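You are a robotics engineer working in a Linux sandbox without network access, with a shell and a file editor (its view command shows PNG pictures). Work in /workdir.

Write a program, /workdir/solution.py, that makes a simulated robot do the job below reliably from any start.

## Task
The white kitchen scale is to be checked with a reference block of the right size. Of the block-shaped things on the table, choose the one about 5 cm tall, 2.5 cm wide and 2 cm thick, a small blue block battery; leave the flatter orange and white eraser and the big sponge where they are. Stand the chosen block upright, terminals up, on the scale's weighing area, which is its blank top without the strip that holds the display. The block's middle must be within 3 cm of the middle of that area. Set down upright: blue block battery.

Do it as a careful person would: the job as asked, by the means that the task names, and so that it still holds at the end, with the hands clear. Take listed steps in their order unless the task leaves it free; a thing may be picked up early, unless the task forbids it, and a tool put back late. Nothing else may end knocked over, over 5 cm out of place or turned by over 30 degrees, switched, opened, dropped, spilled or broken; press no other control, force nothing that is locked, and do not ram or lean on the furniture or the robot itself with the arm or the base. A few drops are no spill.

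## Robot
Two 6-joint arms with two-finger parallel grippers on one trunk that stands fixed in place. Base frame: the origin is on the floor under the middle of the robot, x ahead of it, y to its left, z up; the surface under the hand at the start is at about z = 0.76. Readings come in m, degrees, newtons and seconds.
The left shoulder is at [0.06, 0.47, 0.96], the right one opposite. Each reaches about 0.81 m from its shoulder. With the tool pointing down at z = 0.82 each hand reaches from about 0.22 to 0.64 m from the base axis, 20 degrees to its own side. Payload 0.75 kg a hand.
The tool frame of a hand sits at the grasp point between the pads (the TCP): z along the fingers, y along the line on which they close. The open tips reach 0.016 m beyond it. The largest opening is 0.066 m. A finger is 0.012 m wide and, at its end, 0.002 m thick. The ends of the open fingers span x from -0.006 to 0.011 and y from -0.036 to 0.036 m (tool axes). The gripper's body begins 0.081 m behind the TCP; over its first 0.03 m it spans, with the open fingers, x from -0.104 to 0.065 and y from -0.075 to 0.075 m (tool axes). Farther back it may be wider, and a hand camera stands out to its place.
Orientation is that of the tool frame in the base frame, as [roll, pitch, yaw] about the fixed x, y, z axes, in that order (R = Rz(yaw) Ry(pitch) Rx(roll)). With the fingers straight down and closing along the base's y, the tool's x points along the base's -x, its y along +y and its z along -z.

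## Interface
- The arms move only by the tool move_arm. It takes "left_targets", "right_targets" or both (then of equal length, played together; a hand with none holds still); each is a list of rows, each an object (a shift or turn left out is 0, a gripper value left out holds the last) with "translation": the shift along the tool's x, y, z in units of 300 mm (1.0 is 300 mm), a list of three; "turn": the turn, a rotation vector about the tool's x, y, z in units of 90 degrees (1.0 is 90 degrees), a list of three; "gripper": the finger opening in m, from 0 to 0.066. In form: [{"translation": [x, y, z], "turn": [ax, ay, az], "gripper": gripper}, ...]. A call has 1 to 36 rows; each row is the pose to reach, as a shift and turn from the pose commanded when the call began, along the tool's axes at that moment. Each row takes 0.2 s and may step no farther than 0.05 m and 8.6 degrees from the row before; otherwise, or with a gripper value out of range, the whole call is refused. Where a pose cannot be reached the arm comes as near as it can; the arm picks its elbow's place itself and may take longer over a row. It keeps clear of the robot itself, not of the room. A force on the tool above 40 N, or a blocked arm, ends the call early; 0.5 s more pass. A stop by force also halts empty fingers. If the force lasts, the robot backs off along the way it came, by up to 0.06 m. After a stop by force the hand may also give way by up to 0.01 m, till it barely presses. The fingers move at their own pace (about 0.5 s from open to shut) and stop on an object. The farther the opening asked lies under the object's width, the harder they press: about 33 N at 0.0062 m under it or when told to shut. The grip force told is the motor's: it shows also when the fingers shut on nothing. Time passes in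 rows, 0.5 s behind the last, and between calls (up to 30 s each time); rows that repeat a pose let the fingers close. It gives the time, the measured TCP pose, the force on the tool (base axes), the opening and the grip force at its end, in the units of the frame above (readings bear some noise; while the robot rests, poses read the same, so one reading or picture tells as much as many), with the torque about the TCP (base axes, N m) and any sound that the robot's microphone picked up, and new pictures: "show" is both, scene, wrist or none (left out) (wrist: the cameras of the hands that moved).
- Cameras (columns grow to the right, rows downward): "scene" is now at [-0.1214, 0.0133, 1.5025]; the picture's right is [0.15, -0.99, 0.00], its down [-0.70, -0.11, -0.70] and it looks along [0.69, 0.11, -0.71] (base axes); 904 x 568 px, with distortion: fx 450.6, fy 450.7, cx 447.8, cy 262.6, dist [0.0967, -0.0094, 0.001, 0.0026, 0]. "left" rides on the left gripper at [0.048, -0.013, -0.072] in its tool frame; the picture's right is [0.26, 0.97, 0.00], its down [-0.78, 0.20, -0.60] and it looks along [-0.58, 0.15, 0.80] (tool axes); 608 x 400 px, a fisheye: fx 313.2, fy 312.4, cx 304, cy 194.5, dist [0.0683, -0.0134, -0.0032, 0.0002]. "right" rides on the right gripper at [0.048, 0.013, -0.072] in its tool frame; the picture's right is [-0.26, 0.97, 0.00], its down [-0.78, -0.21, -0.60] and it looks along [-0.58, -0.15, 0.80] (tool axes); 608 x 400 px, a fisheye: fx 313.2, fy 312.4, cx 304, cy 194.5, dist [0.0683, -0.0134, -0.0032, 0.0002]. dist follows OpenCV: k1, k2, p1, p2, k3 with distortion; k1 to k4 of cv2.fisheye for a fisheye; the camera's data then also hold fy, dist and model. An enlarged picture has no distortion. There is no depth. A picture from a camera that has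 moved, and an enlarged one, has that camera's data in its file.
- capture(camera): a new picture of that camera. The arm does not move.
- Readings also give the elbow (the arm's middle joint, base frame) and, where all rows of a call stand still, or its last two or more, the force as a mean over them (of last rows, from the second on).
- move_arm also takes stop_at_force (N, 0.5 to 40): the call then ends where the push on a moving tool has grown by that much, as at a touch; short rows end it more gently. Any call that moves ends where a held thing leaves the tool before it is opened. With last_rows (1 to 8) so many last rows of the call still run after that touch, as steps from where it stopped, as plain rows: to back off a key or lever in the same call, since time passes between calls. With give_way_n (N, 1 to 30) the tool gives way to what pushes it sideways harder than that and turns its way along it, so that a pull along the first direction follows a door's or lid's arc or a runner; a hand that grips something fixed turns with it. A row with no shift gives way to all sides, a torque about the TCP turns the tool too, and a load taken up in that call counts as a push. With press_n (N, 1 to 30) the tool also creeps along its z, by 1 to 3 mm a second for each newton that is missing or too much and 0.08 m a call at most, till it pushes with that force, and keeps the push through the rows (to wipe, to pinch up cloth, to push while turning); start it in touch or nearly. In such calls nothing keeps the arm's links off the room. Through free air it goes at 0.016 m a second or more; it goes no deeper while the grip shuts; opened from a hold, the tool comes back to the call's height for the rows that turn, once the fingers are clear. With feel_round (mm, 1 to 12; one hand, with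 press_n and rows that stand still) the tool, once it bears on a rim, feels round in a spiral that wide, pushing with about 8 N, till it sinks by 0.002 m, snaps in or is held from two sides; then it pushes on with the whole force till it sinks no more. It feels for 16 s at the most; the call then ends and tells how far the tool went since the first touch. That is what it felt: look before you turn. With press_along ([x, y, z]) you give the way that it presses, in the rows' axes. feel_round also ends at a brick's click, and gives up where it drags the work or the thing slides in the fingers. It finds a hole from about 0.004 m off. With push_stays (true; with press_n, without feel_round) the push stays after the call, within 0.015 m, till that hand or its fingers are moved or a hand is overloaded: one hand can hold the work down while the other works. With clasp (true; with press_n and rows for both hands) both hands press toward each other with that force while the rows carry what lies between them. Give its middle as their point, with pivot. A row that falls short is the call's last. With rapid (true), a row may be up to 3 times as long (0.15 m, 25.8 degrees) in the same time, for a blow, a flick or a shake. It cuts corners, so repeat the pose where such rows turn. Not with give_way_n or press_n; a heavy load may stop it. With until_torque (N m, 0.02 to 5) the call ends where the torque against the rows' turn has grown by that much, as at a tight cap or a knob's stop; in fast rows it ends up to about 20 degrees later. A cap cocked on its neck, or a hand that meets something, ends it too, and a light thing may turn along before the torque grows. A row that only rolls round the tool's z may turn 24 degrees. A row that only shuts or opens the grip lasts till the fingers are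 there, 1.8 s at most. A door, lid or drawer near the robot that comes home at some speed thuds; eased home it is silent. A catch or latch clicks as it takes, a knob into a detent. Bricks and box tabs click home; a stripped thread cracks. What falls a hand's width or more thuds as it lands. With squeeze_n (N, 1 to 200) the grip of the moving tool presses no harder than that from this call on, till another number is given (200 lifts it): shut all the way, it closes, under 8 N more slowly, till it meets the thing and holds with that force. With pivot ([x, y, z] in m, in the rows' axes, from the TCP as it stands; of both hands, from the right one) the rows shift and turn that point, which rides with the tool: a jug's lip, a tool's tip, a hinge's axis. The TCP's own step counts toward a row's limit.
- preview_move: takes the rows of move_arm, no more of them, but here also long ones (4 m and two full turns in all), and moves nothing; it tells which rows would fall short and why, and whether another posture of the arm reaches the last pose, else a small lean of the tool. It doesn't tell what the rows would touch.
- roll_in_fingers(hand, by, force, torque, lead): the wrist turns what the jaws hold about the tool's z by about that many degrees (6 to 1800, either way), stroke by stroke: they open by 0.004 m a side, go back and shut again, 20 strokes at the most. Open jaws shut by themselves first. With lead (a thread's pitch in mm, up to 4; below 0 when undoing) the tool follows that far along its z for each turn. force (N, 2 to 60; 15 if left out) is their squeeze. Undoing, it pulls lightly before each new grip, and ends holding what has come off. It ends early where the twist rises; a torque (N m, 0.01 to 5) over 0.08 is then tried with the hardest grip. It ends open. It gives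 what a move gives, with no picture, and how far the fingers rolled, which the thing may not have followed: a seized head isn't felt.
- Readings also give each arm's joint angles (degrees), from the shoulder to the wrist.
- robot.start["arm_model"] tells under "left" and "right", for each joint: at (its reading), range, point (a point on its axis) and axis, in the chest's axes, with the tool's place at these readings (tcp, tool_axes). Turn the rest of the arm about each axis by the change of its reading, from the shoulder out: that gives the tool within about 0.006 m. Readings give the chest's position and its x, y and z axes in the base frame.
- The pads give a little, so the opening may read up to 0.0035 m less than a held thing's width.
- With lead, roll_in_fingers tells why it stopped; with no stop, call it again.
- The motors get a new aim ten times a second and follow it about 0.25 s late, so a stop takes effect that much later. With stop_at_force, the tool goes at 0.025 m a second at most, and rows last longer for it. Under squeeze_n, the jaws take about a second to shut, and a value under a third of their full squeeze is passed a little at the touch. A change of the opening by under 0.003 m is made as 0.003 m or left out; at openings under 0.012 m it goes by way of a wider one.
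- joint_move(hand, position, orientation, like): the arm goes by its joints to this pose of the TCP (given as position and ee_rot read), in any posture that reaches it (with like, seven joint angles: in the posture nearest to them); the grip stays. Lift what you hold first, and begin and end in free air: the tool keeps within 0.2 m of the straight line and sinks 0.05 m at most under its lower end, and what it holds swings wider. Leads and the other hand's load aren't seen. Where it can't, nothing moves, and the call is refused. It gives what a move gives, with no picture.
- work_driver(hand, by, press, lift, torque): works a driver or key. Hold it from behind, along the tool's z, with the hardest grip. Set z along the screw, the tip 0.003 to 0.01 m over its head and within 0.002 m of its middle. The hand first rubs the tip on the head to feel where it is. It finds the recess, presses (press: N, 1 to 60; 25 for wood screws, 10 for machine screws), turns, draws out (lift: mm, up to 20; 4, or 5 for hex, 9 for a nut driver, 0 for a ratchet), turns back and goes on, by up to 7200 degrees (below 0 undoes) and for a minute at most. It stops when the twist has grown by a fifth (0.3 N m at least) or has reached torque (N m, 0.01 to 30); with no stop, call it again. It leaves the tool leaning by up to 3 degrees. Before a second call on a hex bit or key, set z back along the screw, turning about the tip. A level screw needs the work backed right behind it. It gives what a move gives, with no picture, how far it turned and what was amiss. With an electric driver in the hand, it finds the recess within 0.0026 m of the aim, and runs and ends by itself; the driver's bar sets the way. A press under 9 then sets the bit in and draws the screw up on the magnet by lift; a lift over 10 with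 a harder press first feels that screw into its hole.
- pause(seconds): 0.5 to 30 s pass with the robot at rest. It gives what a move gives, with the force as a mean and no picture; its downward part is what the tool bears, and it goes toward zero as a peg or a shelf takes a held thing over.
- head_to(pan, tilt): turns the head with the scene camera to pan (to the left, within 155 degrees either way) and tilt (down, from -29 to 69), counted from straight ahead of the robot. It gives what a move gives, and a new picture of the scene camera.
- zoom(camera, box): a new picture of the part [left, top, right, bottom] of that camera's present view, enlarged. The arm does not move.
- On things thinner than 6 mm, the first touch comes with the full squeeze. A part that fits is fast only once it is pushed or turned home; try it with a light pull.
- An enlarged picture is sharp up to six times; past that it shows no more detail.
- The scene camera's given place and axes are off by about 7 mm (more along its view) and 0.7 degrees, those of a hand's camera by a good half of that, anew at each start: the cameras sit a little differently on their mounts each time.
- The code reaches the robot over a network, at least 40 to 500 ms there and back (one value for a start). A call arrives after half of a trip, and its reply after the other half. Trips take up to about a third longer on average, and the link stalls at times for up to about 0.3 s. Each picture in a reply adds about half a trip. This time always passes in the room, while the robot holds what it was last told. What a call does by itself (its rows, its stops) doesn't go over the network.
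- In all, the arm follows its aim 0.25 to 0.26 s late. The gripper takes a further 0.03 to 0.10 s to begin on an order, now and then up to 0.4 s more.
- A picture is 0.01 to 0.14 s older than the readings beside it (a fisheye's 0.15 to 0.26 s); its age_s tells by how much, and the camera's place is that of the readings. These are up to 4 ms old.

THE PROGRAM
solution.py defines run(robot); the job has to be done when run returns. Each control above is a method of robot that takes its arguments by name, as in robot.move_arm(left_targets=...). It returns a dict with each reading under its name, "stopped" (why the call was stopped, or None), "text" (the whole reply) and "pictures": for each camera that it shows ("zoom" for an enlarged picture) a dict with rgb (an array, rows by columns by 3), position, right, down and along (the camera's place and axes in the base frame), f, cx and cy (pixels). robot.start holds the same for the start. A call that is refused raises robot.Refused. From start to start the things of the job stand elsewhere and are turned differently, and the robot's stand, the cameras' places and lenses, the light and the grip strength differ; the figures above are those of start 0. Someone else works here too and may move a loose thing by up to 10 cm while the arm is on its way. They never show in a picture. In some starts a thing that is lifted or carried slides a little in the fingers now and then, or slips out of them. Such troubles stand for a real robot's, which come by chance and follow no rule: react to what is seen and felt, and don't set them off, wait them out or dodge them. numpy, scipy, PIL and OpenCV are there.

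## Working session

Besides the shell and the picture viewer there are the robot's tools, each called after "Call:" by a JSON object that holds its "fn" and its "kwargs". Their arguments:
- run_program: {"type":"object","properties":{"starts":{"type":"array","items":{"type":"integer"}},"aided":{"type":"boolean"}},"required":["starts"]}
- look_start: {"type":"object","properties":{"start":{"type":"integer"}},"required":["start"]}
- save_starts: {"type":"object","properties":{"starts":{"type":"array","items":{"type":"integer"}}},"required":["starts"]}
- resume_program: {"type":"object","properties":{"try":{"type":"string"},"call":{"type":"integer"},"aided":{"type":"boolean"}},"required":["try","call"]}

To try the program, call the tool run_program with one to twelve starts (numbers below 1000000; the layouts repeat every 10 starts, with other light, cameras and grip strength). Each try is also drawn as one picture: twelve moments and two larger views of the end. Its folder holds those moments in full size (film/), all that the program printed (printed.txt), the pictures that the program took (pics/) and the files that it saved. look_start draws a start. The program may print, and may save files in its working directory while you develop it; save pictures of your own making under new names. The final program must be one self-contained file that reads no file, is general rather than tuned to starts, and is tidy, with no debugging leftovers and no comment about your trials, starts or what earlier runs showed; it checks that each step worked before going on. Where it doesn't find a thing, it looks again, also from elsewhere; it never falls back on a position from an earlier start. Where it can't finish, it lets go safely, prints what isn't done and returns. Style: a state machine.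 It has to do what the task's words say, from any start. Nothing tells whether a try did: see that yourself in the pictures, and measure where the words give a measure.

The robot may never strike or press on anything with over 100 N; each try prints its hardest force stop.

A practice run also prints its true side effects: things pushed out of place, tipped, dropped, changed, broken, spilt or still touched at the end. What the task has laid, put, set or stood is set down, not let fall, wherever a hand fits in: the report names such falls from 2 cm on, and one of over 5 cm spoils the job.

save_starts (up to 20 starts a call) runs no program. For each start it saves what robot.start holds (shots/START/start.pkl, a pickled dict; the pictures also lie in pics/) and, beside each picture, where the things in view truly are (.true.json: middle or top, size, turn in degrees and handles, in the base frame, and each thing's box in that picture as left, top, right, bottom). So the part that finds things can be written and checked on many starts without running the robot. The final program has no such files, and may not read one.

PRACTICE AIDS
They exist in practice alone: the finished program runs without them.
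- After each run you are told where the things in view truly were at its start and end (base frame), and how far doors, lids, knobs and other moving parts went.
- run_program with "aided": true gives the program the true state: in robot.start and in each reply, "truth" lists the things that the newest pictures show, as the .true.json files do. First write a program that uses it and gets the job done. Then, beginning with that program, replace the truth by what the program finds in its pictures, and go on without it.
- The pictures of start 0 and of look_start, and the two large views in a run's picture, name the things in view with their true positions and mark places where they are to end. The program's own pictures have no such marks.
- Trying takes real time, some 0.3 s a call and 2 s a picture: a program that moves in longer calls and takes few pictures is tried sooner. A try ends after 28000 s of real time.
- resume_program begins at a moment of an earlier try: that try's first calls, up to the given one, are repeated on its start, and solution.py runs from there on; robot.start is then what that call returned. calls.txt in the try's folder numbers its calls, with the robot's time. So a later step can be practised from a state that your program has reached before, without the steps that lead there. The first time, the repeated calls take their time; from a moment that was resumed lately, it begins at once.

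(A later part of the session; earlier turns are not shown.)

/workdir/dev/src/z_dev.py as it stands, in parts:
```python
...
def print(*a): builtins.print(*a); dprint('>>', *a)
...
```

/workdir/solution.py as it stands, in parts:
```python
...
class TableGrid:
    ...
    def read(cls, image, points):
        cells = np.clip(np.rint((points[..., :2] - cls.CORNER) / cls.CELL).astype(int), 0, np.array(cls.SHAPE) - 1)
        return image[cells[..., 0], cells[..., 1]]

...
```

View /workdir/runs/024_start222/film.png

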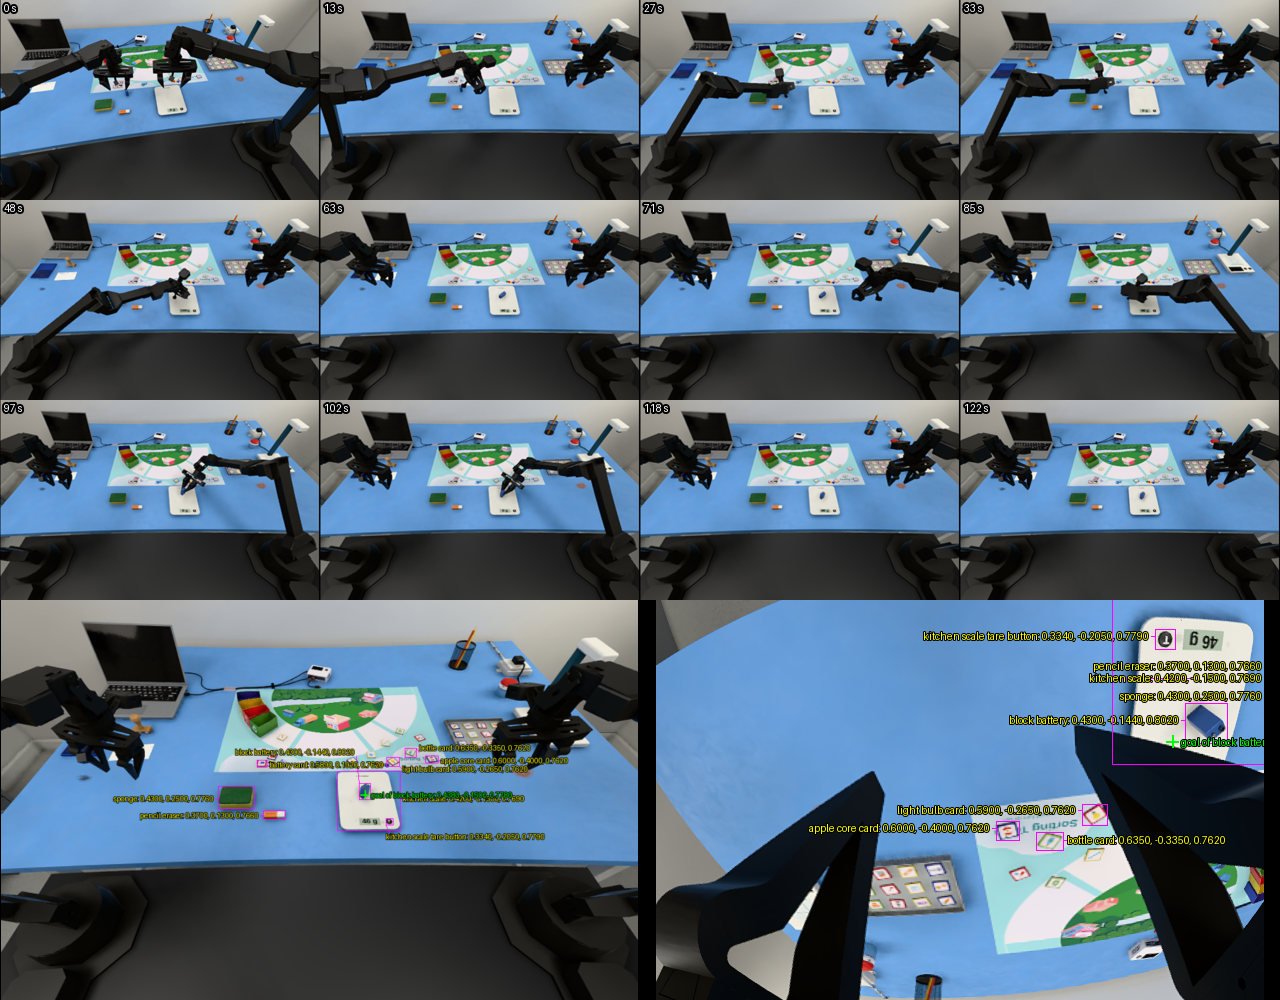

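```bash
cd /workdir; grep -n "class \|    def \|^def " solution.py | sed -n 1,140p; python3 - <<'E'
import glob,re
from PIL import Image, ImageDraw
ims=[]
for d in sorted(glob.glob('runs/024_start*')):
    z=sorted(glob.glob(d+'/pics/*_zoom.png'))
    im=Image.open(z[-1]).convert('RGB'); print(d,z[-1],im.size, open(d+'/printed.txt').read().strip())
    im.thumbnail((380,380)); c=Image.new('RGB',(380,380)); c.paste(im,(0,0)); ImageDraw.Draw(c).text((5,5),d[-3:],fill=(255,0,0)); ims.append(c)
for n in ['005','028','058','059']:
    pass
M=Image.new('RGB',(380*4,380*3))
for i,c in enumerate(ims): M.paste(c,((i%4)*380,(i//4)*380))
for k,n in enumerate(['005','059']):
    im=Image.open(f'runs/024_start222/pics/{n}_zoom.png').convert('RGB'); im.thumbnail((380,380)); ImageDraw.Draw(im).text((5,5),'222 '+n,fill=(255,0,0)); M.paste(im,((2+k)*380,760))
M.save('dev/end024.png')
E
```

```text
22:def turn_about(axis, angle):
34:def unit(vectors):
38:def ramp(values, zero, one):
42:def as_matrix(rotation_vector):
46:def as_vector(matrix):
51:class Pose:
56:    def __matmul__(self, other):
59:    def __getitem__(self, index):
63:    def stack(poses):
66:    def inverse(self):
70:    def place(self, points):
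74:    def shifted(self, shift):
77:    def backed(self, distance):
81:    def moved(self, step):
85:    def step_to(self, other):
89:def spread(shift, turn, axes=np.eye(3)):
94:def surprise(expected, found, freedom):
101:class View:
104:    def __init__(self, picture, correction=None):
116:        def beyond(values, reference, usual):
129:    def project(self, points):
146:    def sample(self, image, points):
155:class Fit:
162:    def quality(self):
166:class Block:
172:    def __init__(self, size, rounding, corner, spacing, grazing=0.0):
185:    def outline(self, pose, view):
194:    def contrast(self, poses, view, image, width):
201:    def edges(self, pose, view, image, reach):
222:    def refine(self, pose, prior, freedom, view, image, reach):
240:    def search(self, prior, freedom, view, image, width):
260:class TableGrid:
267:    def points(cls, height):
272:    def read(cls, image, points):
277:    def disc(cls, radius):
281:def slid_to_height(pose, view, z):
287:def levelled(pose):
291:def is_blank(view, scale):
299:def find_scale(view, known=None):
330:def pan_middle(scale):
334:class Relief:
338:    def __init__(self, view, scale):
339:        def footprint(mask, height, least):
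352:    def put_scale(self, scale):
359:    def room(points, heights):
363:    def support(self, points):
368:    def uphill(self, point):
375:def rest_height(axes):
380:def alike_axes(one, other):
386:def settled(pose, view, floor):
391:def mismatch(outline, view, spot):
427:def blue_spots(view, count):
439:class Guess:
446:    def pose(self):
450:    def directions(self):
454:    def spread(self, shift):
457:    def __lt__(self, other):
461:def certainty(guesses):
468:def fits_near(view, spot, orientations, floor, tilt_doubt):
481:def guess_battery(view, spot, relief):
505:class Link:
508:    def __init__(self, robot):
512:    def call(self, control, **arguments):
519:class Setback(Exception):
523:class Arm:
537:    def __init__(self, link, side):
560:    def forward(self, angles):
567:    def reach_for(self, point, tip):
577:    def posture(self, pose):
585:    def pose_at(self, angles, error=None):
589:    def leeway(self, angles):
598:    def angles(self):
602:    def read_pose(self):
608:    def correction(self):
612:    def pose(self):
616:    def gap(self):
619:    def look(self):
624:    def sensitivity(self, seen):
630:    def doubt(self, seen, own):
635:    def learn(self, fit, known, own):
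645:    def park(self):
654:    def lag_scale(self, angles):
658:    def sagged_from(self):
662:    def commanded(self):
665:    def line(self, start, goal, pace=0.012):
671:    def sweep(self, start, goal, pace):
684:    def follow(self, path, opening=None):
712:    def send(self, poses, opening=None, preview=False):
729:    def glide(self, goal):
732:    def draw_back(self, distance):
739:    def rise(self, height):
744:    def touch_down(self, tool):
765:    def set_fingers(self, opening):
777:def hand_outline():
793:def hand_points(opening):
797:def grasp_table():
813:def grip_width(grasp):
817:def crowding(tools, opening, relief):
828:def widest_opening(tool, width, relief):
834:def route(arm, start, goal, points, relief, margin, pace):
839:    def raised(angles):
857:class Planner:
862:    def __init__(self, arms, relief, scale, battery, stop_cost):
867:    def efforts(self, arm, places, grasps):
887:    def resting(spots, rests, turns):
891:    def free_spots(self):
903:    def goals(self, with_stops):
925:    def carries(self, arm, grasps, starts, with_stops):
930:    def carry_route(self, arm, grasp, start, place):
934:    def pick(self, failures, begun=None):
936:        def likeness(grasps, tool):
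957:    def place(self, arm, grasp, begun=None):
973:def angle_between(a, b):
977:def squared_up(held):
984:class Job:
993:    def __init__(self, robot):
1013:    def run(self):
1027:    def new_planner(self):
1030:    def off_target(self, battery):
1033:    def in_place(self, battery):
1038:    def enlarge(self, point, half_height):
1048:    def check_scale(self):
1058:    def find_battery(self, view, close_up):
1072:    def look_down(self, arm, point):
1082:    def sight_battery(self, own_spread):
1090:    def identify(self):
1107:    def sight_held(self):
1127:    def loaded(self):
1131:    def gripping(self):
1135:    def travel(self, arm, tool):
1141:    def take_arm(self, arm):
1147:    def park(self, arm):
1155:    def let_go(self):
1164:    def survey(self):
1185:    def search(self):
1198:    def judge(self):
1206:    def plan(self):
1215:    def calibrate(self):
1228:    def approach(self):
1248:    def line_up(self):
runs/024_start200 runs/024_start200/pics/056_zoom.png (904, 571) Done: the battery stands upright, 9 mm from the middle of the weighing area.
runs/024_start211 runs/024_start211/pics/064_zoom.png (904, 571) Done: the battery stands upright, 11 mm from the middle of the weighing area.
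runs/024_start222 runs/024_start222/pics/114_zoom.png (904, 571) Done: the battery stands upright, 11 mm from the middle of the weighing area.
runs/024_start233 runs/024_start233/pics/056_zoom.png (904, 571) Done: the battery stands upright, 5 mm from the middle of the weighing area.
runs/024_start244 runs/024_start244/pics/061_zoom.png (904, 571) Done: the battery stands upright, 1 mm from the middle of the weighing area.
runs/024_start255 runs/024_start255/pics/062_zoom.png (904, 571) Done: the battery stands upright, 9 mm from the middle of the weighing area.
runs/024_start266 runs/024_start266/pics/054_zoom.png (904, 571) Done: the battery stands upright, 9 mm from the middle of the weighing area.
runs/024_start277 runs/024_start277/pics/056_zoom.png (904, 571) Done: the battery stands upright, 1 mm from the middle of the weighing area.
runs/024_start288 runs/024_start288/pics/058_zoom.png (904, 571) Done: the battery stands upright, 5 mm from the middle of the weighing area.
runs/024_start299 runs/024_start299/pics/056_zoom.png (904, 571) Done: the battery stands upright, 2 mm from the middle of the weighing area.
```

View /workdir/dev/end024.png

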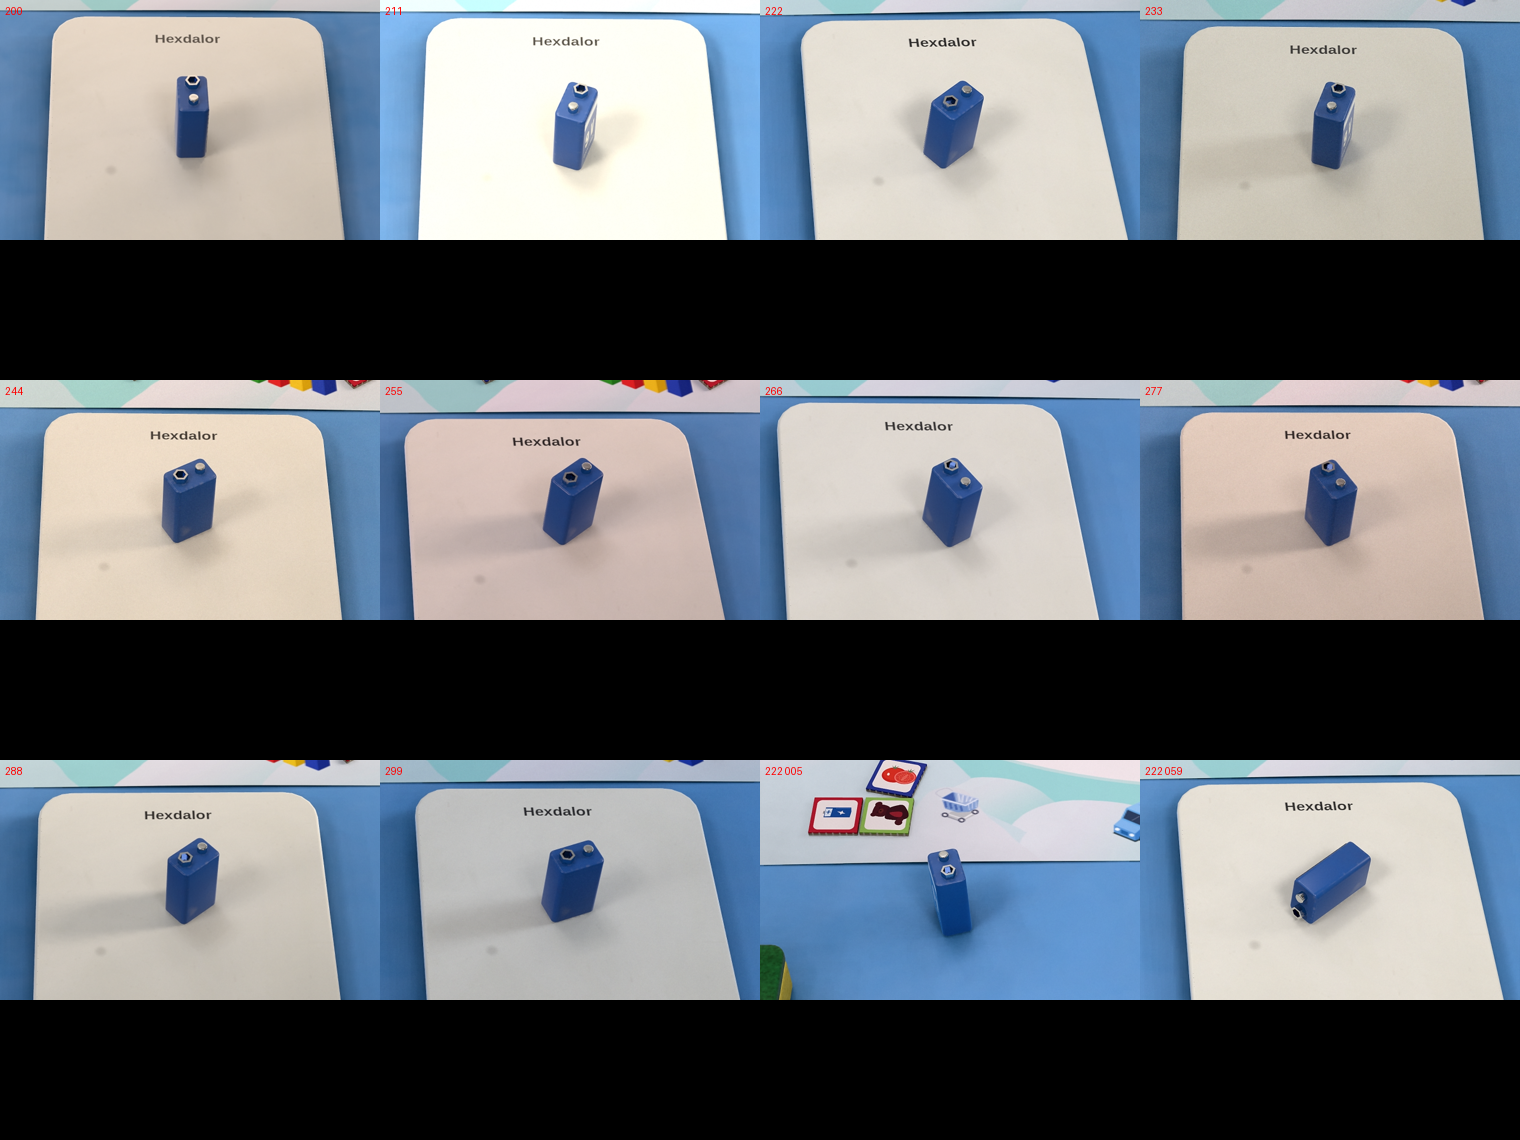

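```bash
cd /workdir; sed -n 855,1371p solution.py
```

```text
class Planner:
    """Chooses arm, grasp and the place to set down: the weighing area, or a stop from which that can be reached."""
    EASY = 4.0  # a direct transfer up to this cost is taken without looking for stops
    HOPELESS = 40.0

    def __init__(self, arms, relief, scale, battery, stop_cost):
        self.arms, self.relief, self.scale, self.battery = arms, relief, scale, battery
        self.stop_cost = stop_cost
        self.stops = None

    def efforts(self, arm, places, grasps):
        """For each place and grasp, the cost of the hand's being there, and the arm's best angles for it."""
        tools = places[:, None] @ grasps[None]
        costs, angles = np.full(tools.at.shape[:2], np.inf), np.zeros(tools.at.shape[:2] + (6,))
        index = np.nonzero((tools.axes[..., 2, 2] < -0.45) & (np.abs(tools.axes[..., 2, 1]) < 0.5))
        tools = tools[index]
        postures = arm.posture(Pose.stack([tools.shifted(-0.015 * UP), tools.shifted(0.04 * UP), tools.backed(STANDOFF)]))
        leeway = np.degrees(arm.leeway(postures)).min(0)
        pitch, roll = np.degrees(postures[..., 4]).min(0), np.degrees(np.ptp(postures[..., 3], axis=0))
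        wrist_x = tools.backed(arm.hand).at[:, 0]
        near_limits = ramp(leeway / [5, 3, 38, 25, 12, 25], 1, 0) ** 2 @ [1, 1, 3.5, 1, 1, 1]
        cost = (near_limits + 2 * ramp(pitch, 24, 10) + roll / 60 + 0.1 * np.abs(postures[0, :, 3])
                + ramp(tools.axes[:, 2, 2], -0.72, -0.45) + 2 * ramp(wrist_x, 0.21, 0.16))
        able = (leeway.min(-1) > 0) & (pitch > 10) & (roll < 45) & (wrist_x > 0.16)
        openings = np.minimum(grip_width(grasps)[index[1][able]] + 0.02, FULL_OPENING)
        cost[able] += crowding(tools[able], openings, self.relief)
        costs[index], angles[index] = np.where(able, cost, np.inf), postures[0]
        return costs, angles

    @staticmethod
    def resting(spots, rests, turns):
        return Pose.stack([Pose(spot + UP * rest_height(rest), turn_about(2, yaw) @ rest)
                           for spot, rest, yaw in product(spots, rests, np.linspace(0, 2 * np.pi, turns, endpoint=False))])

    def free_spots(self):
        """A few clear, level places on the table, the nearest to the battery first."""
        clear = cv2.distanceTransform((self.relief.heights == 0).astype(np.uint8), cv2.DIST_L2, 5) * TableGrid.CELL
        points = TableGrid.points(0)
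        cost = norm(points - self.battery.at, axis=-1) - 3 * np.minimum(clear, 0.07)
        cost[(clear < 0.04) | (np.abs(points[..., 0] - 0.44) > 0.1) | (np.abs(points[..., 1]) > 0.36)] = np.inf
        spots = []
        while len(spots) < 4 and np.isfinite(cost).any():
            spots.append(points.reshape(-1, 3)[cost.argmin()])
            cost[norm(points - spots[-1], axis=-1) < 0.09] = np.inf
        return spots

    def goals(self, with_stops):
        """Places to set the battery down at, and for each the cost of the work that would be left."""
        finals = self.resting([pan_middle(self.scale)], RESTS[:1], 36)
        if not with_stops:
            return finals, np.zeros(36)
        if self.stops is None:
            rests = RESTS + [rest @ FLIPS[3] for rest in RESTS[1:]]
            if self.battery.axes[2, 2] < -0.7:
                rests.append(FLIPS[1])
            places = self.resting(self.free_spots() + [pan_middle(self.scale)], rests, 12)
            places = places[(norm(places.at - self.battery.at, axis=-1) > 0.03)
                            | ~alike_axes(places.axes, self.battery.axes)]
            left = np.full(len(places.at), self.HOPELESS / 2)
            for arm in self.arms:
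                ending = GRASP_COSTS + self.efforts(arm, finals, GRASPS)[0].min(0)
                useful = np.isfinite(ending)
                onward = self.efforts(arm, places, GRASPS[useful])[0] + ending[useful]
                left = np.minimum(left, onward.min(1, initial=np.inf))
            self.stops = places, left + self.stop_cost + 2 * norm(places.at - self.battery.at, axis=-1)
        places, left = self.stops
        return Pose(np.r_[finals.at, places.at], np.r_[finals.axes, places.axes]), np.r_[np.zeros(36), left]

    def carries(self, arm, grasps, starts, with_stops):
        places, left = self.goals(with_stops)
        costs, ends = self.efforts(arm, places, grasps)
        return costs + left[:, None] + 0.15 * np.abs(ends - starts)[..., 3:].sum(-1), places

    def carry_route(self, arm, grasp, start, place):
        points = np.r_[hand_points(grip_width(grasp)), grasp.inverse().place(BATTERY_CORNERS)]
        return route(arm, start, arm.posture((place @ grasp).shifted(HOVER * UP)), points, self.relief, CLEARANCE, 0.02)

    def pick(self, failures, begun=None):
        """The arm and the grasp, or None. Hand poses that failed before cost more, and an arm and grasp begun with less."""
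        def likeness(grasps, tool):
            return ramp(((self.battery @ grasps).axes * tool.axes).sum((1, 2)), 2.75, 2.95)

        for with_stops in (False, True):
            options = []
            for arm in self.arms:
                (here,), (starts,) = self.efforts(arm, self.battery[None], GRASPS)
                able = np.flatnonzero(np.isfinite(here))
                grasps, starts = GRASPS[able], starts[able]
                costs, places = self.carries(arm, grasps, starts, with_stops)
                total = here[able] + GRASP_COSTS[able] + costs.min(0) + 0.2 * (not arm.calibrated)
                total += sum(1.5 * likeness(grasps, tool) for tool in failures)
                if begun is not None and begun[0] is arm:
                    total -= 0.7 * likeness(grasps, self.battery @ begun[1])
                options += [(total[k], arm, grasps[k], starts[k], places[costs[:, k].argmin()])
                            for k in np.argsort(total)[:30]]
            for cost, arm, grasp, start, place in sorted(options, key=lambda option: option[0]):
                if cost < (self.HOPELESS if with_stops else self.EASY) and self.carry_route(arm, grasp, start, place):
                    return arm, grasp
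        return None

    def place(self, arm, grasp, begun=None):
        """Where to set down the held battery, and the route to just above there; or None. A place begun with costs less."""
        for with_stops in (False, True):
            costs, places = self.carries(arm, grasp[None], arm.angles, with_stops)
            if begun is not None:
                costs[norm(places.at - begun.at, axis=1) < 0.002] -= 2.0
            for k in np.argsort(costs[:, 0])[:20]:
                if costs[k, 0] < (self.HOPELESS if with_stops else self.EASY):
                    legs = self.carry_route(arm, grasp, arm.angles, places[k])
                    if legs:
                        return places[k], legs
        return None


# ---------------------------------------------------------------- the job

def angle_between(a, b):
    return np.degrees(np.arccos(np.clip(unit(a) @ unit(b), -1, 1)))


def squared_up(held):
    """The battery's pose in the tool's axes once the fingers have pressed two of its faces flat."""
    axis = held.axes[:, np.argmax(np.abs(held.axes[1]))]
    turn = np.cross(axis * np.sign(axis[1]), [0, 1, 0])
    return Pose(held.at, as_matrix(turn) @ held.axes)


class Job:
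    """The state machine. Each state is a method that does one step, checks it and returns the next state."""
    HEAD_POSES = [(0, 50), (25, 45), (-25, 45), (0, 65)]
    FREE_AIR = TABLE_Z + 0.2
    ON_TARGET = 0.02  # leaves room for errors of sight within the 3 cm that are allowed
    SURE = 0.00008  # a certainty that needs no second look
    MAX_STEPS = 150
    MAX_SETBACKS = 12

    def __init__(self, robot):
        self.link = Link(robot)
        self.arms = [Arm(self.link, "left"), Arm(self.link, "right")]
        self.scene = self.scale = self.relief = self.planner = None
        self.guesses = []  # ways in which the battery may rest
        self.seen_close = False  # whether a hand camera has had a say in them
        self.battery = None  # as last found
        self.sighted = None  # as the working hand's camera has it
        self.tolerance = 0.02  # how far the hand camera and the scene camera may disagree about its place
        self.terminals, self.belief = UP, 0.0  # where the terminals pointed at the last set-down, and how surely
        self.suspects = []  # places where the battery may be
        self.grasp = self.goal = None
        self.held = None  # the battery in the tool's axes, while it is in the hand
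        self.at_grip = None  # takes the held battery from how it looks to how it is
        self.failures = []  # hand poses at which a grasp did not work out
        self.set_downs = 0
        self.troubles = (Setback, robot.Refused, np.linalg.LinAlgError)
        self.failed = self.trouble = None  # the state of the last setback, and what went wrong

    def run(self):
        state, steps, setbacks = self.survey, 0, 0
        while state is not None:
            steps += 1
            if steps > self.MAX_STEPS:
                state, self.trouble = self.give_up, "it took too many steps"
            try:
                state = state()
            except self.troubles as trouble:
                self.failed, self.trouble = state, f"{state.__name__}: {trouble}"
                print("Setback in", self.trouble)
                setbacks += 1
                state = self.give_up if setbacks > self.MAX_SETBACKS else self.recover

    def new_planner(self):
        self.planner = Planner(self.arms, self.relief, self.scale, self.battery, stop_cost=1.0 + self.set_downs)

    def off_target(self, battery):
        return norm((battery.at - pan_middle(self.scale))[:2])

    def in_place(self, battery):
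        return self.off_target(battery) < self.ON_TARGET and angle_between(battery.axes[:, 2], UP) < 10

    # Looking

    def enlarge(self, point, half_height):
        """An enlarged scene picture that reaches so far above and below the point."""
        rows, columns = self.scene.light.shape
        middle = self.scene.project(point)
        half = half_height * self.scene.picture["f"] / norm(point - self.scene.camera.at) * np.array([columns / rows, 1])
        half = np.minimum(half, [columns / 2, rows / 2])
        middle = np.clip(middle, half, [columns, rows] - half)
        box = np.rint(np.r_[middle - half, middle + half]).astype(int).tolist()
        return View(self.link.call("zoom", camera="scene", box=box)["pictures"]["zoom"])

    def check_scale(self):
        """Looks at the scale again; tells whether it has been moved."""
        scale = find_scale(self.enlarge(self.scale.at, 0.22), self.scale)
        if scale is None or scale is self.scale:
            return False
        self.scale = scale
        self.relief.put_scale(scale)
        self.new_planner()
        return True

    def find_battery(self, view, close_up):
        """Looks at the blue spots of a picture, each through close_up; tells whether one of them is the battery."""
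        found = []
        for spot in blue_spots(view, 3):
            self.suspects.append(spot)
            guesses = guess_battery(close_up(spot), spot, self.relief)
            found += [guesses] if guesses else []
            if guesses and guesses[0].areas.min() < 0.0002:
                break
        self.guesses, self.seen_close = min(found, key=min, default=[]), False
        for guess in self.guesses:
            guess.areas += self.belief * (guess.directions @ self.terminals < -0.9)
        return bool(found)

    def look_down(self, arm, point):
        """Takes the empty hand to where its camera overlooks the point; returns the picture."""
        heading = turn_about(2, np.arctan2(*(point - arm.shoulder)[1::-1]))
        for tilt, back, height in ((20, 0.18, 0.21), (35, 0.22, 0.16), (5, 0.08, 0.2)):
            tool = Pose(point + heading @ [-back, 0, height], heading @ turn_about(1, np.radians(180 - tilt)))
            if arm.leeway(arm.posture(tool)).min() > np.radians(3):
                self.travel(arm, tool)
                return arm.look()
        return None

    def sight_battery(self, own_spread):
        """Fits the battery, as it stands or lies, to a new picture of the working hand's camera."""
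        view = self.arm.look()
        fit = BATTERY.search(self.sighted, own_spread, view, view.blue, 0.003)
        if fit.quality < 0.4:
            raise Setback("the hand camera does not see the battery where it was")
        self.sighted = fit.pose

    def identify(self):
        """Weighs the guesses by a picture of the working hand's camera; returns the likeliest and its fit."""
        view = self.arm.look()
        doubts = [self.arm.doubt(guess.outline, guess.spread(0.007)) for guess in self.guesses]
        fits = [BATTERY.search(guess.outline, doubt, view, view.blue, 0.003) for guess, doubt in zip(self.guesses, doubts)]
        spot = max(fits, key=lambda fit: fit.quality).pose.at
        for guess, doubt, fit in zip(self.guesses, doubts, fits):
            guess.areas += mismatch(fit.pose, view, spot) + 0.00001 * surprise(guess.outline, fit.pose, doubt)
        guess, fit = min(zip(self.guesses, fits), key=lambda pair: pair[0])
        if fit.seen < 0.55 or fit.matched < 0.55:
            raise Setback("the hand camera does not see the battery where it was")
        if norm(fit.pose.at - guess.outline.at) > self.tolerance:
            self.tolerance += 0.008
            raise Setback("the battery seems to have been moved")
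        self.seen_close = True
        return guess, fit

    def sight_held(self):
        """Checks the grip and measures how the battery has slid in it."""
        if not self.gripping():
            raise Setback("the battery has left the fingers")
        view, tool = self.arm.look(), self.arm.pose
        expected = tool @ self.held @ self.at_grip.inverse()
        for wider in (1, 2.5):
            freedom = spread((0.003 * wider, 0.001, 0.003 * wider), (1, 6 * wider, 1), tool.axes)
            fits = [block.search(expected, freedom, view, view.blue, 0.003) for block in (BATTERY, MIRRORING_BATTERY)]
            enough = max(0.5, 0.8 * max(fit.quality for fit in fits))
            poses = [fit.pose for fit in fits if fit.quality > enough]
            if poses:
                pose = min(poses, key=lambda pose: surprise(expected, pose, freedom))
                travel = norm(pose.place(BATTERY_CORNERS) - expected.place(BATTERY_CORNERS), axis=1)
                if travel.min() > 0.0022 or travel.max() > 0.006:
                    self.held = squared_up(tool.inverse() @ pose @ self.at_grip)
                return

    # Moving

    def loaded(self):
        """Whether the shut fingers have anything between them."""
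        return self.held is not None and self.arm.gap > 0.01

    def gripping(self):
        """Whether they are as far apart as the battery is wide."""
        return self.loaded() and abs(self.arm.gap - grip_width(self.held.inverse())) < 0.005

    def travel(self, arm, tool):
        legs = route(arm, arm.angles, arm.posture(tool), hand_points(FULL_OPENING), self.relief, 0.07, 0.035)
        if legs is None:
            raise Setback(f"the {arm.side} hand finds no way")
        arm.follow(np.concatenate(legs), FULL_OPENING)

    def take_arm(self, arm):
        self.arm = arm
        for other in self.arms:
            if other is not arm:
                self.park(other)

    def park(self, arm):
        if not arm.parked and arm.pose.at[2] < self.FREE_AIR and self.relief is not None:
            try:
                self.travel(arm, arm.home)
            except Setback:
                arm.rise(self.FREE_AIR)
        arm.park()

    def let_go(self):
        opening = widest_opening(self.arm.pose, self.arm.gap, self.relief)
        self.arm.set_fingers(opening)
        if self.arm.gap < opening - 0.008:
            raise Setback("the fingers did not open")
        self.held = None

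    # States

    def survey(self):
        """Finds the scale, the other things and the battery with the scene camera."""
        for arm in self.arms:
            self.park(arm)
        self.suspects = [] if self.battery is None else [self.battery.at]
        self.scale = self.battery = None
        for pan, tilt in self.HEAD_POSES:
            self.scene = View(self.link.call("head_to", pan=pan, tilt=tilt)["pictures"]["scene"])
            middle = self.enlarge(np.array([0.45, 0.0, TABLE_Z]), 0.3)
            for view in (middle, self.scene):
                if self.scale is None:
                    self.scale = find_scale(view)
                    if self.scale is None:
                        continue
                    self.relief = Relief(view, self.scale)
                if self.find_battery(view, lambda spot: self.enlarge(spot, 0.07)):
                    return self.judge
        if self.scale is None:
            raise Setback("the scale is not to be seen")
        return self.search

    def search(self):
        """Looks for the battery with the hand cameras."""
        sweep = [np.array([x, y, TABLE_Z]) for y in (0.15, -0.1, 0.35, -0.35) for x in (0.5, 0.33)]
        for point in self.suspects[:3] + sweep:
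            arm = min(self.arms, key=lambda arm: norm(point - arm.shoulder))
            self.take_arm(arm)
            if not arm.calibrated:
                self.calibrate()
            view = self.look_down(arm, point)
            if view is not None and self.find_battery(view, lambda spot: view):
                return self.judge
        raise Setback("the battery is not to be seen")

    def judge(self):
        """Tells whether the battery is surely where it should be."""
        self.battery = min(self.guesses).pose
        if self.in_place(self.battery) and (self.seen_close or certainty(self.guesses) > self.SURE):
            return self.finish
        self.new_planner()
        return self.plan

    def plan(self):
        """Chooses the arm and the grasp."""
        choice = self.planner.pick(self.failures)
        if choice is None:
            raise Setback("no way was found to get the battery onto the scale")
        arm, self.grasp = choice
        self.take_arm(arm)
        return self.approach if arm.calibrated else self.calibrate

    def calibrate(self):
        """Learns the working arm's errors by a look at the scale."""
        arm = self.arm
        view = self.look_down(arm, self.scale.at)
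        if self.check_scale():
            raise Setback("the scale has been moved")
        if view is not None:
            fit = PLATE.search(self.scale, arm.doubt(self.scale, spread(0.003, 0.5)), view, view.white, 0.006)
            if fit.quality > 0.45:
                arm.learn(fit, self.scale, spread(0.002, 0.4))
        arm.calibrated = True
        return self.plan

    def approach(self):
        """Brings the open hand behind the battery and checks the battery and the grasp by the hand camera."""
        arm = self.arm
        self.failures.append(self.battery @ self.grasp)
        self.travel(arm, (self.battery @ self.grasp).backed(STANDOFF))
        guess, fit = self.identify()
        self.failures.pop()
        unchanged = alike_axes(guess.pose.axes, self.battery.axes) and norm(guess.pose.at - self.battery.at) < 0.004
        if self.in_place(guess.pose) or not unchanged:
            return self.judge
        from_hand = arm.pose.inverse() @ fit.pose @ guess.outline.inverse() @ self.battery
        arm.learn(fit, guess.outline, guess.spread((0.003, 0.003, 0.001)))
        self.sighted = arm.pose @ from_hand
        choice = self.planner.pick(self.failures, (arm, self.grasp))
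        if choice is None or choice[0] is not arm:
            return self.plan
        turn = norm(self.grasp.step_to(choice[1])[3:])
        self.grasp = choice[1]
        return self.line_up if turn < np.radians(16) else self.approach

    def line_up(self):
        """Steers the hand by its camera to just behind the battery."""
        arm = self.arm
        self.failures.append(self.battery @ self.grasp)
        for _ in range(3):
            arm.glide((self.sighted @ self.grasp).backed(0.048))
            self.sight_battery(spread(0.003, (0.7, 0.7, 2)))
            if norm(arm.pose.at - (self.sighted @ self.grasp).backed(0.048).at) < 0.004:
                return self.close_in
        raise Setback("the hand does not come into line with the battery")

    def close_in(self):
        """Steers the open fingers to either side of the battery."""
        arm = self.arm
        arm.set_fingers(widest_opening(self.battery @ self.grasp, grip_width(self.grasp), self.relief))
        for _ in range(3):
            arm.glide(self.sighted @ self.grasp)
            self.sight_battery(spread(0.002, (0.5, 0.5, 1.5)))
            off = np.abs((arm.pose.inverse() @ self.sighted @ self.grasp).at)
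            if off.max() < 0.003:
                break
        if off.max() > 0.008:
            raise Setback("the battery is not between the fingers")
        return self.grip

    def grip(self):
        """Shuts the fingers, and notes how the battery sits in them."""
        arm = self.arm
        arm.set_fingers(0.0)
        view, tool = arm.look(), arm.pose
        self.held = squared_up(tool.inverse() @ self.sighted)
        if not self.gripping():
            raise Setback("the fingers have not shut on the battery")
        freedom = spread((0.002, 0.003, 0.002), (1.5, 3, 1.5), tool.axes)
        fit = BATTERY.search(tool @ self.held, freedom, view, view.blue, 0.003)
        looks = tool.inverse() @ fit.pose if fit.quality > 0.5 else self.held
        self.held = Pose(looks.at, self.held.axes)
        self.at_grip = looks.inverse() @ self.held
        self.goal = None
        self.failures.pop()
        return self.carry

    def carry(self):
        """Lifts the battery until it is clear, then takes it to just above the place where it is to be set down."""
        arm, before = self.arm, self.held
        choice = self.planner.place(arm, before.inverse(), self.goal)
        if choice is None:
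            self.failures.append(arm.pose)
            return self.put_back
        self.goal, (up, across) = choice
        lifted = arm.pose_at(up[-1])
        too_low = lifted.at[2] - arm.pose.at[2] > 0.005
        arm.follow(arm.line(arm.pose, lifted.shifted(0.002 * UP)) if too_low else np.r_[up, across])
        self.sight_held()
        slide = before.step_to(self.held)
        if self.check_scale() or too_low or norm(slide[:3]) > 0.006 or norm(slide[3:]) > np.radians(6):
            return self.carry
        return self.set_down

    def set_down(self):
        """Lowers the battery till it touches, and lets go if it then rests as it should."""
        for _ in range(3):
            self.arm.touch_down(self.goal @ self.held.inverse())
            self.sight_held()
            if angle_between((self.arm.pose @ self.held).axes[2], self.goal.axes[2]) < 7:
                break
            self.arm.glide(self.arm.pose.shifted(0.012 * UP))
        else:
            return self.put_back
        self.let_go()
        self.battery = self.goal
        self.terminals, self.belief = self.goal.axes[:, 2], min(certainty(self.guesses), self.SURE)
        self.set_downs += 1
        return self.withdraw

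    def put_back(self):
        """Sets the battery down right under the hand."""
        battery = self.arm.pose @ self.held
        drop = self.relief.room(battery.place(BATTERY_CORNERS), self.relief.heights).min()
        self.arm.touch_down(self.arm.pose.shifted(-drop * UP))
        self.let_go()
        self.battery = battery
        return self.withdraw

    def withdraw(self):
        """Draws the empty hand back along its fingers, clear of the battery."""
        if self.arm.pose.at[2] < TABLE_Z + 0.1:
            self.arm.draw_back(0.055)
        return self.survey

    def recover(self):
        """After a setback: goes on with the battery if it is still in the hand, else starts afresh."""
        if self.failed == self.grip and self.arm.gap > 0.01:
            self.let_go()
        if self.loaded():
            return self.carry if self.gripping() else self.put_back
        self.held = None
        return self.survey if self.failed == self.withdraw else self.withdraw

    def finish(self):
        """Takes the hands away."""
        for arm in self.arms:
            self.park(arm)
        off = self.off_target(self.battery)
        print(f"Done: the battery stands upright, {off * 1000:.0f} mm from the middle of the weighing area.")
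        return None

    def give_up(self):
        """Says what is not done, sets down what is held and takes the hands away."""
        print("Not done: the battery has not been stood on the scale's weighing area;", self.trouble)
        for release in (self.put_back, self.put_back, self.let_go):
            if self.loaded():
                with suppress(*self.troubles):
                    release()
        with suppress(*self.troubles):
            self.withdraw()
        for arm in self.arms:
            with suppress(*self.troubles):
                self.park(arm)
        return None


def run(robot):
    Job(robot).run()
```

```bash
cd /workdir; ls runs/024_start222/film; python3 - <<'E'
from PIL import Image, ImageDraw
import json
names=['017_left','022_left','024_left','027_left','031_left','036_left','048_left','028_zoom','037_zoom']
M=Image.new('RGB',(560*3,370*3))
for i,n in enumerate(names):
    im=Image.open(f'runs/024_start222/pics/{n}.png').convert('RGB'); im.thumbnail((560,370)); ImageDraw.Draw(im).text((5,5),n,fill=(255,0,0)); M.paste(im,((i%3)*560,(i//3)*370))
    j=json.load(open(f'runs/024_start222/pics/{n}.json'))
    print(n,{k:j[k] for k in j if k in('position','along','right','down')})
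M.save('dev/s222.png')
E
```

```text
00_0s.png
01_13s.png
02_27s.png
03_33s.png
04_48s.png
05_63s.png
06_71s.png
07_85s.png
08_97s.png
09_102s.png
10_118s.png
11_122s.png
017_left {'position': [0.3965, 0.0715, 0.8423], 'right': [-0.4913, 0.8376, -0.2389], 'down': [0.075, 0.314, 0.9465], 'along': [0.8677, 0.4472, -0.2171]}
022_left {'position': [0.4287, 0.082, 0.8055], 'right': [-0.4939, 0.8358, -0.2399], 'down': [0.068, 0.3122, 0.9476], 'along': [0.8669, 0.4516, -0.211]}
024_left {'position': [0.43, 0.081, 0.8056], 'right': [-0.4911, 0.8372, -0.2405], 'down': [0.0679, 0.312, 0.9476], 'along': [0.8685, 0.449, -0.2101]}
027_left {'position': [0.4283, 0.0812, 0.8436], 'right': [-0.4929, 0.8391, -0.2299], 'down': [0.0814, 0.3076, 0.9481], 'along': [0.8663, 0.4486, -0.2198]}
031_left {'position': [0.4281, 0.0806, 0.8526], 'right': [-0.4933, 0.8398, -0.2265], 'down': [0.0886, 0.3075, 0.9474], 'along': [0.8653, 0.4473, -0.2261]}
036_left {'position': [0.382, -0.0904, 0.8543], 'right': [0.5606, 0.7833, -0.2686], 'down': [0.2943, 0.1147, 0.9488], 'along': [0.774, -0.6109, -0.1662]}
048_left {'position': [0.3838, -0.0939, 0.8473], 'right': [0.5718, 0.7705, -0.2814], 'down': [0.2738, 0.144, 0.9509], 'along': [0.7733, -0.6209, -0.1286]}
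028_zoom {'position': [-0.1247, 0.0001, 1.4959], 'right': [0.0011, -1.0, 0.0], 'down': [-0.766, -0.0009, -0.6429], 'along': [0.6429, 0.0007, -0.766]}
037_zoom {'position': [-0.1247, 0.0001, 1.4959], 'right': [0.0011, -1.0, 0.0], 'down': [-0.766, -0.0009, -0.6429], 'along': [0.6429, 0.0007, -0.766]}
```

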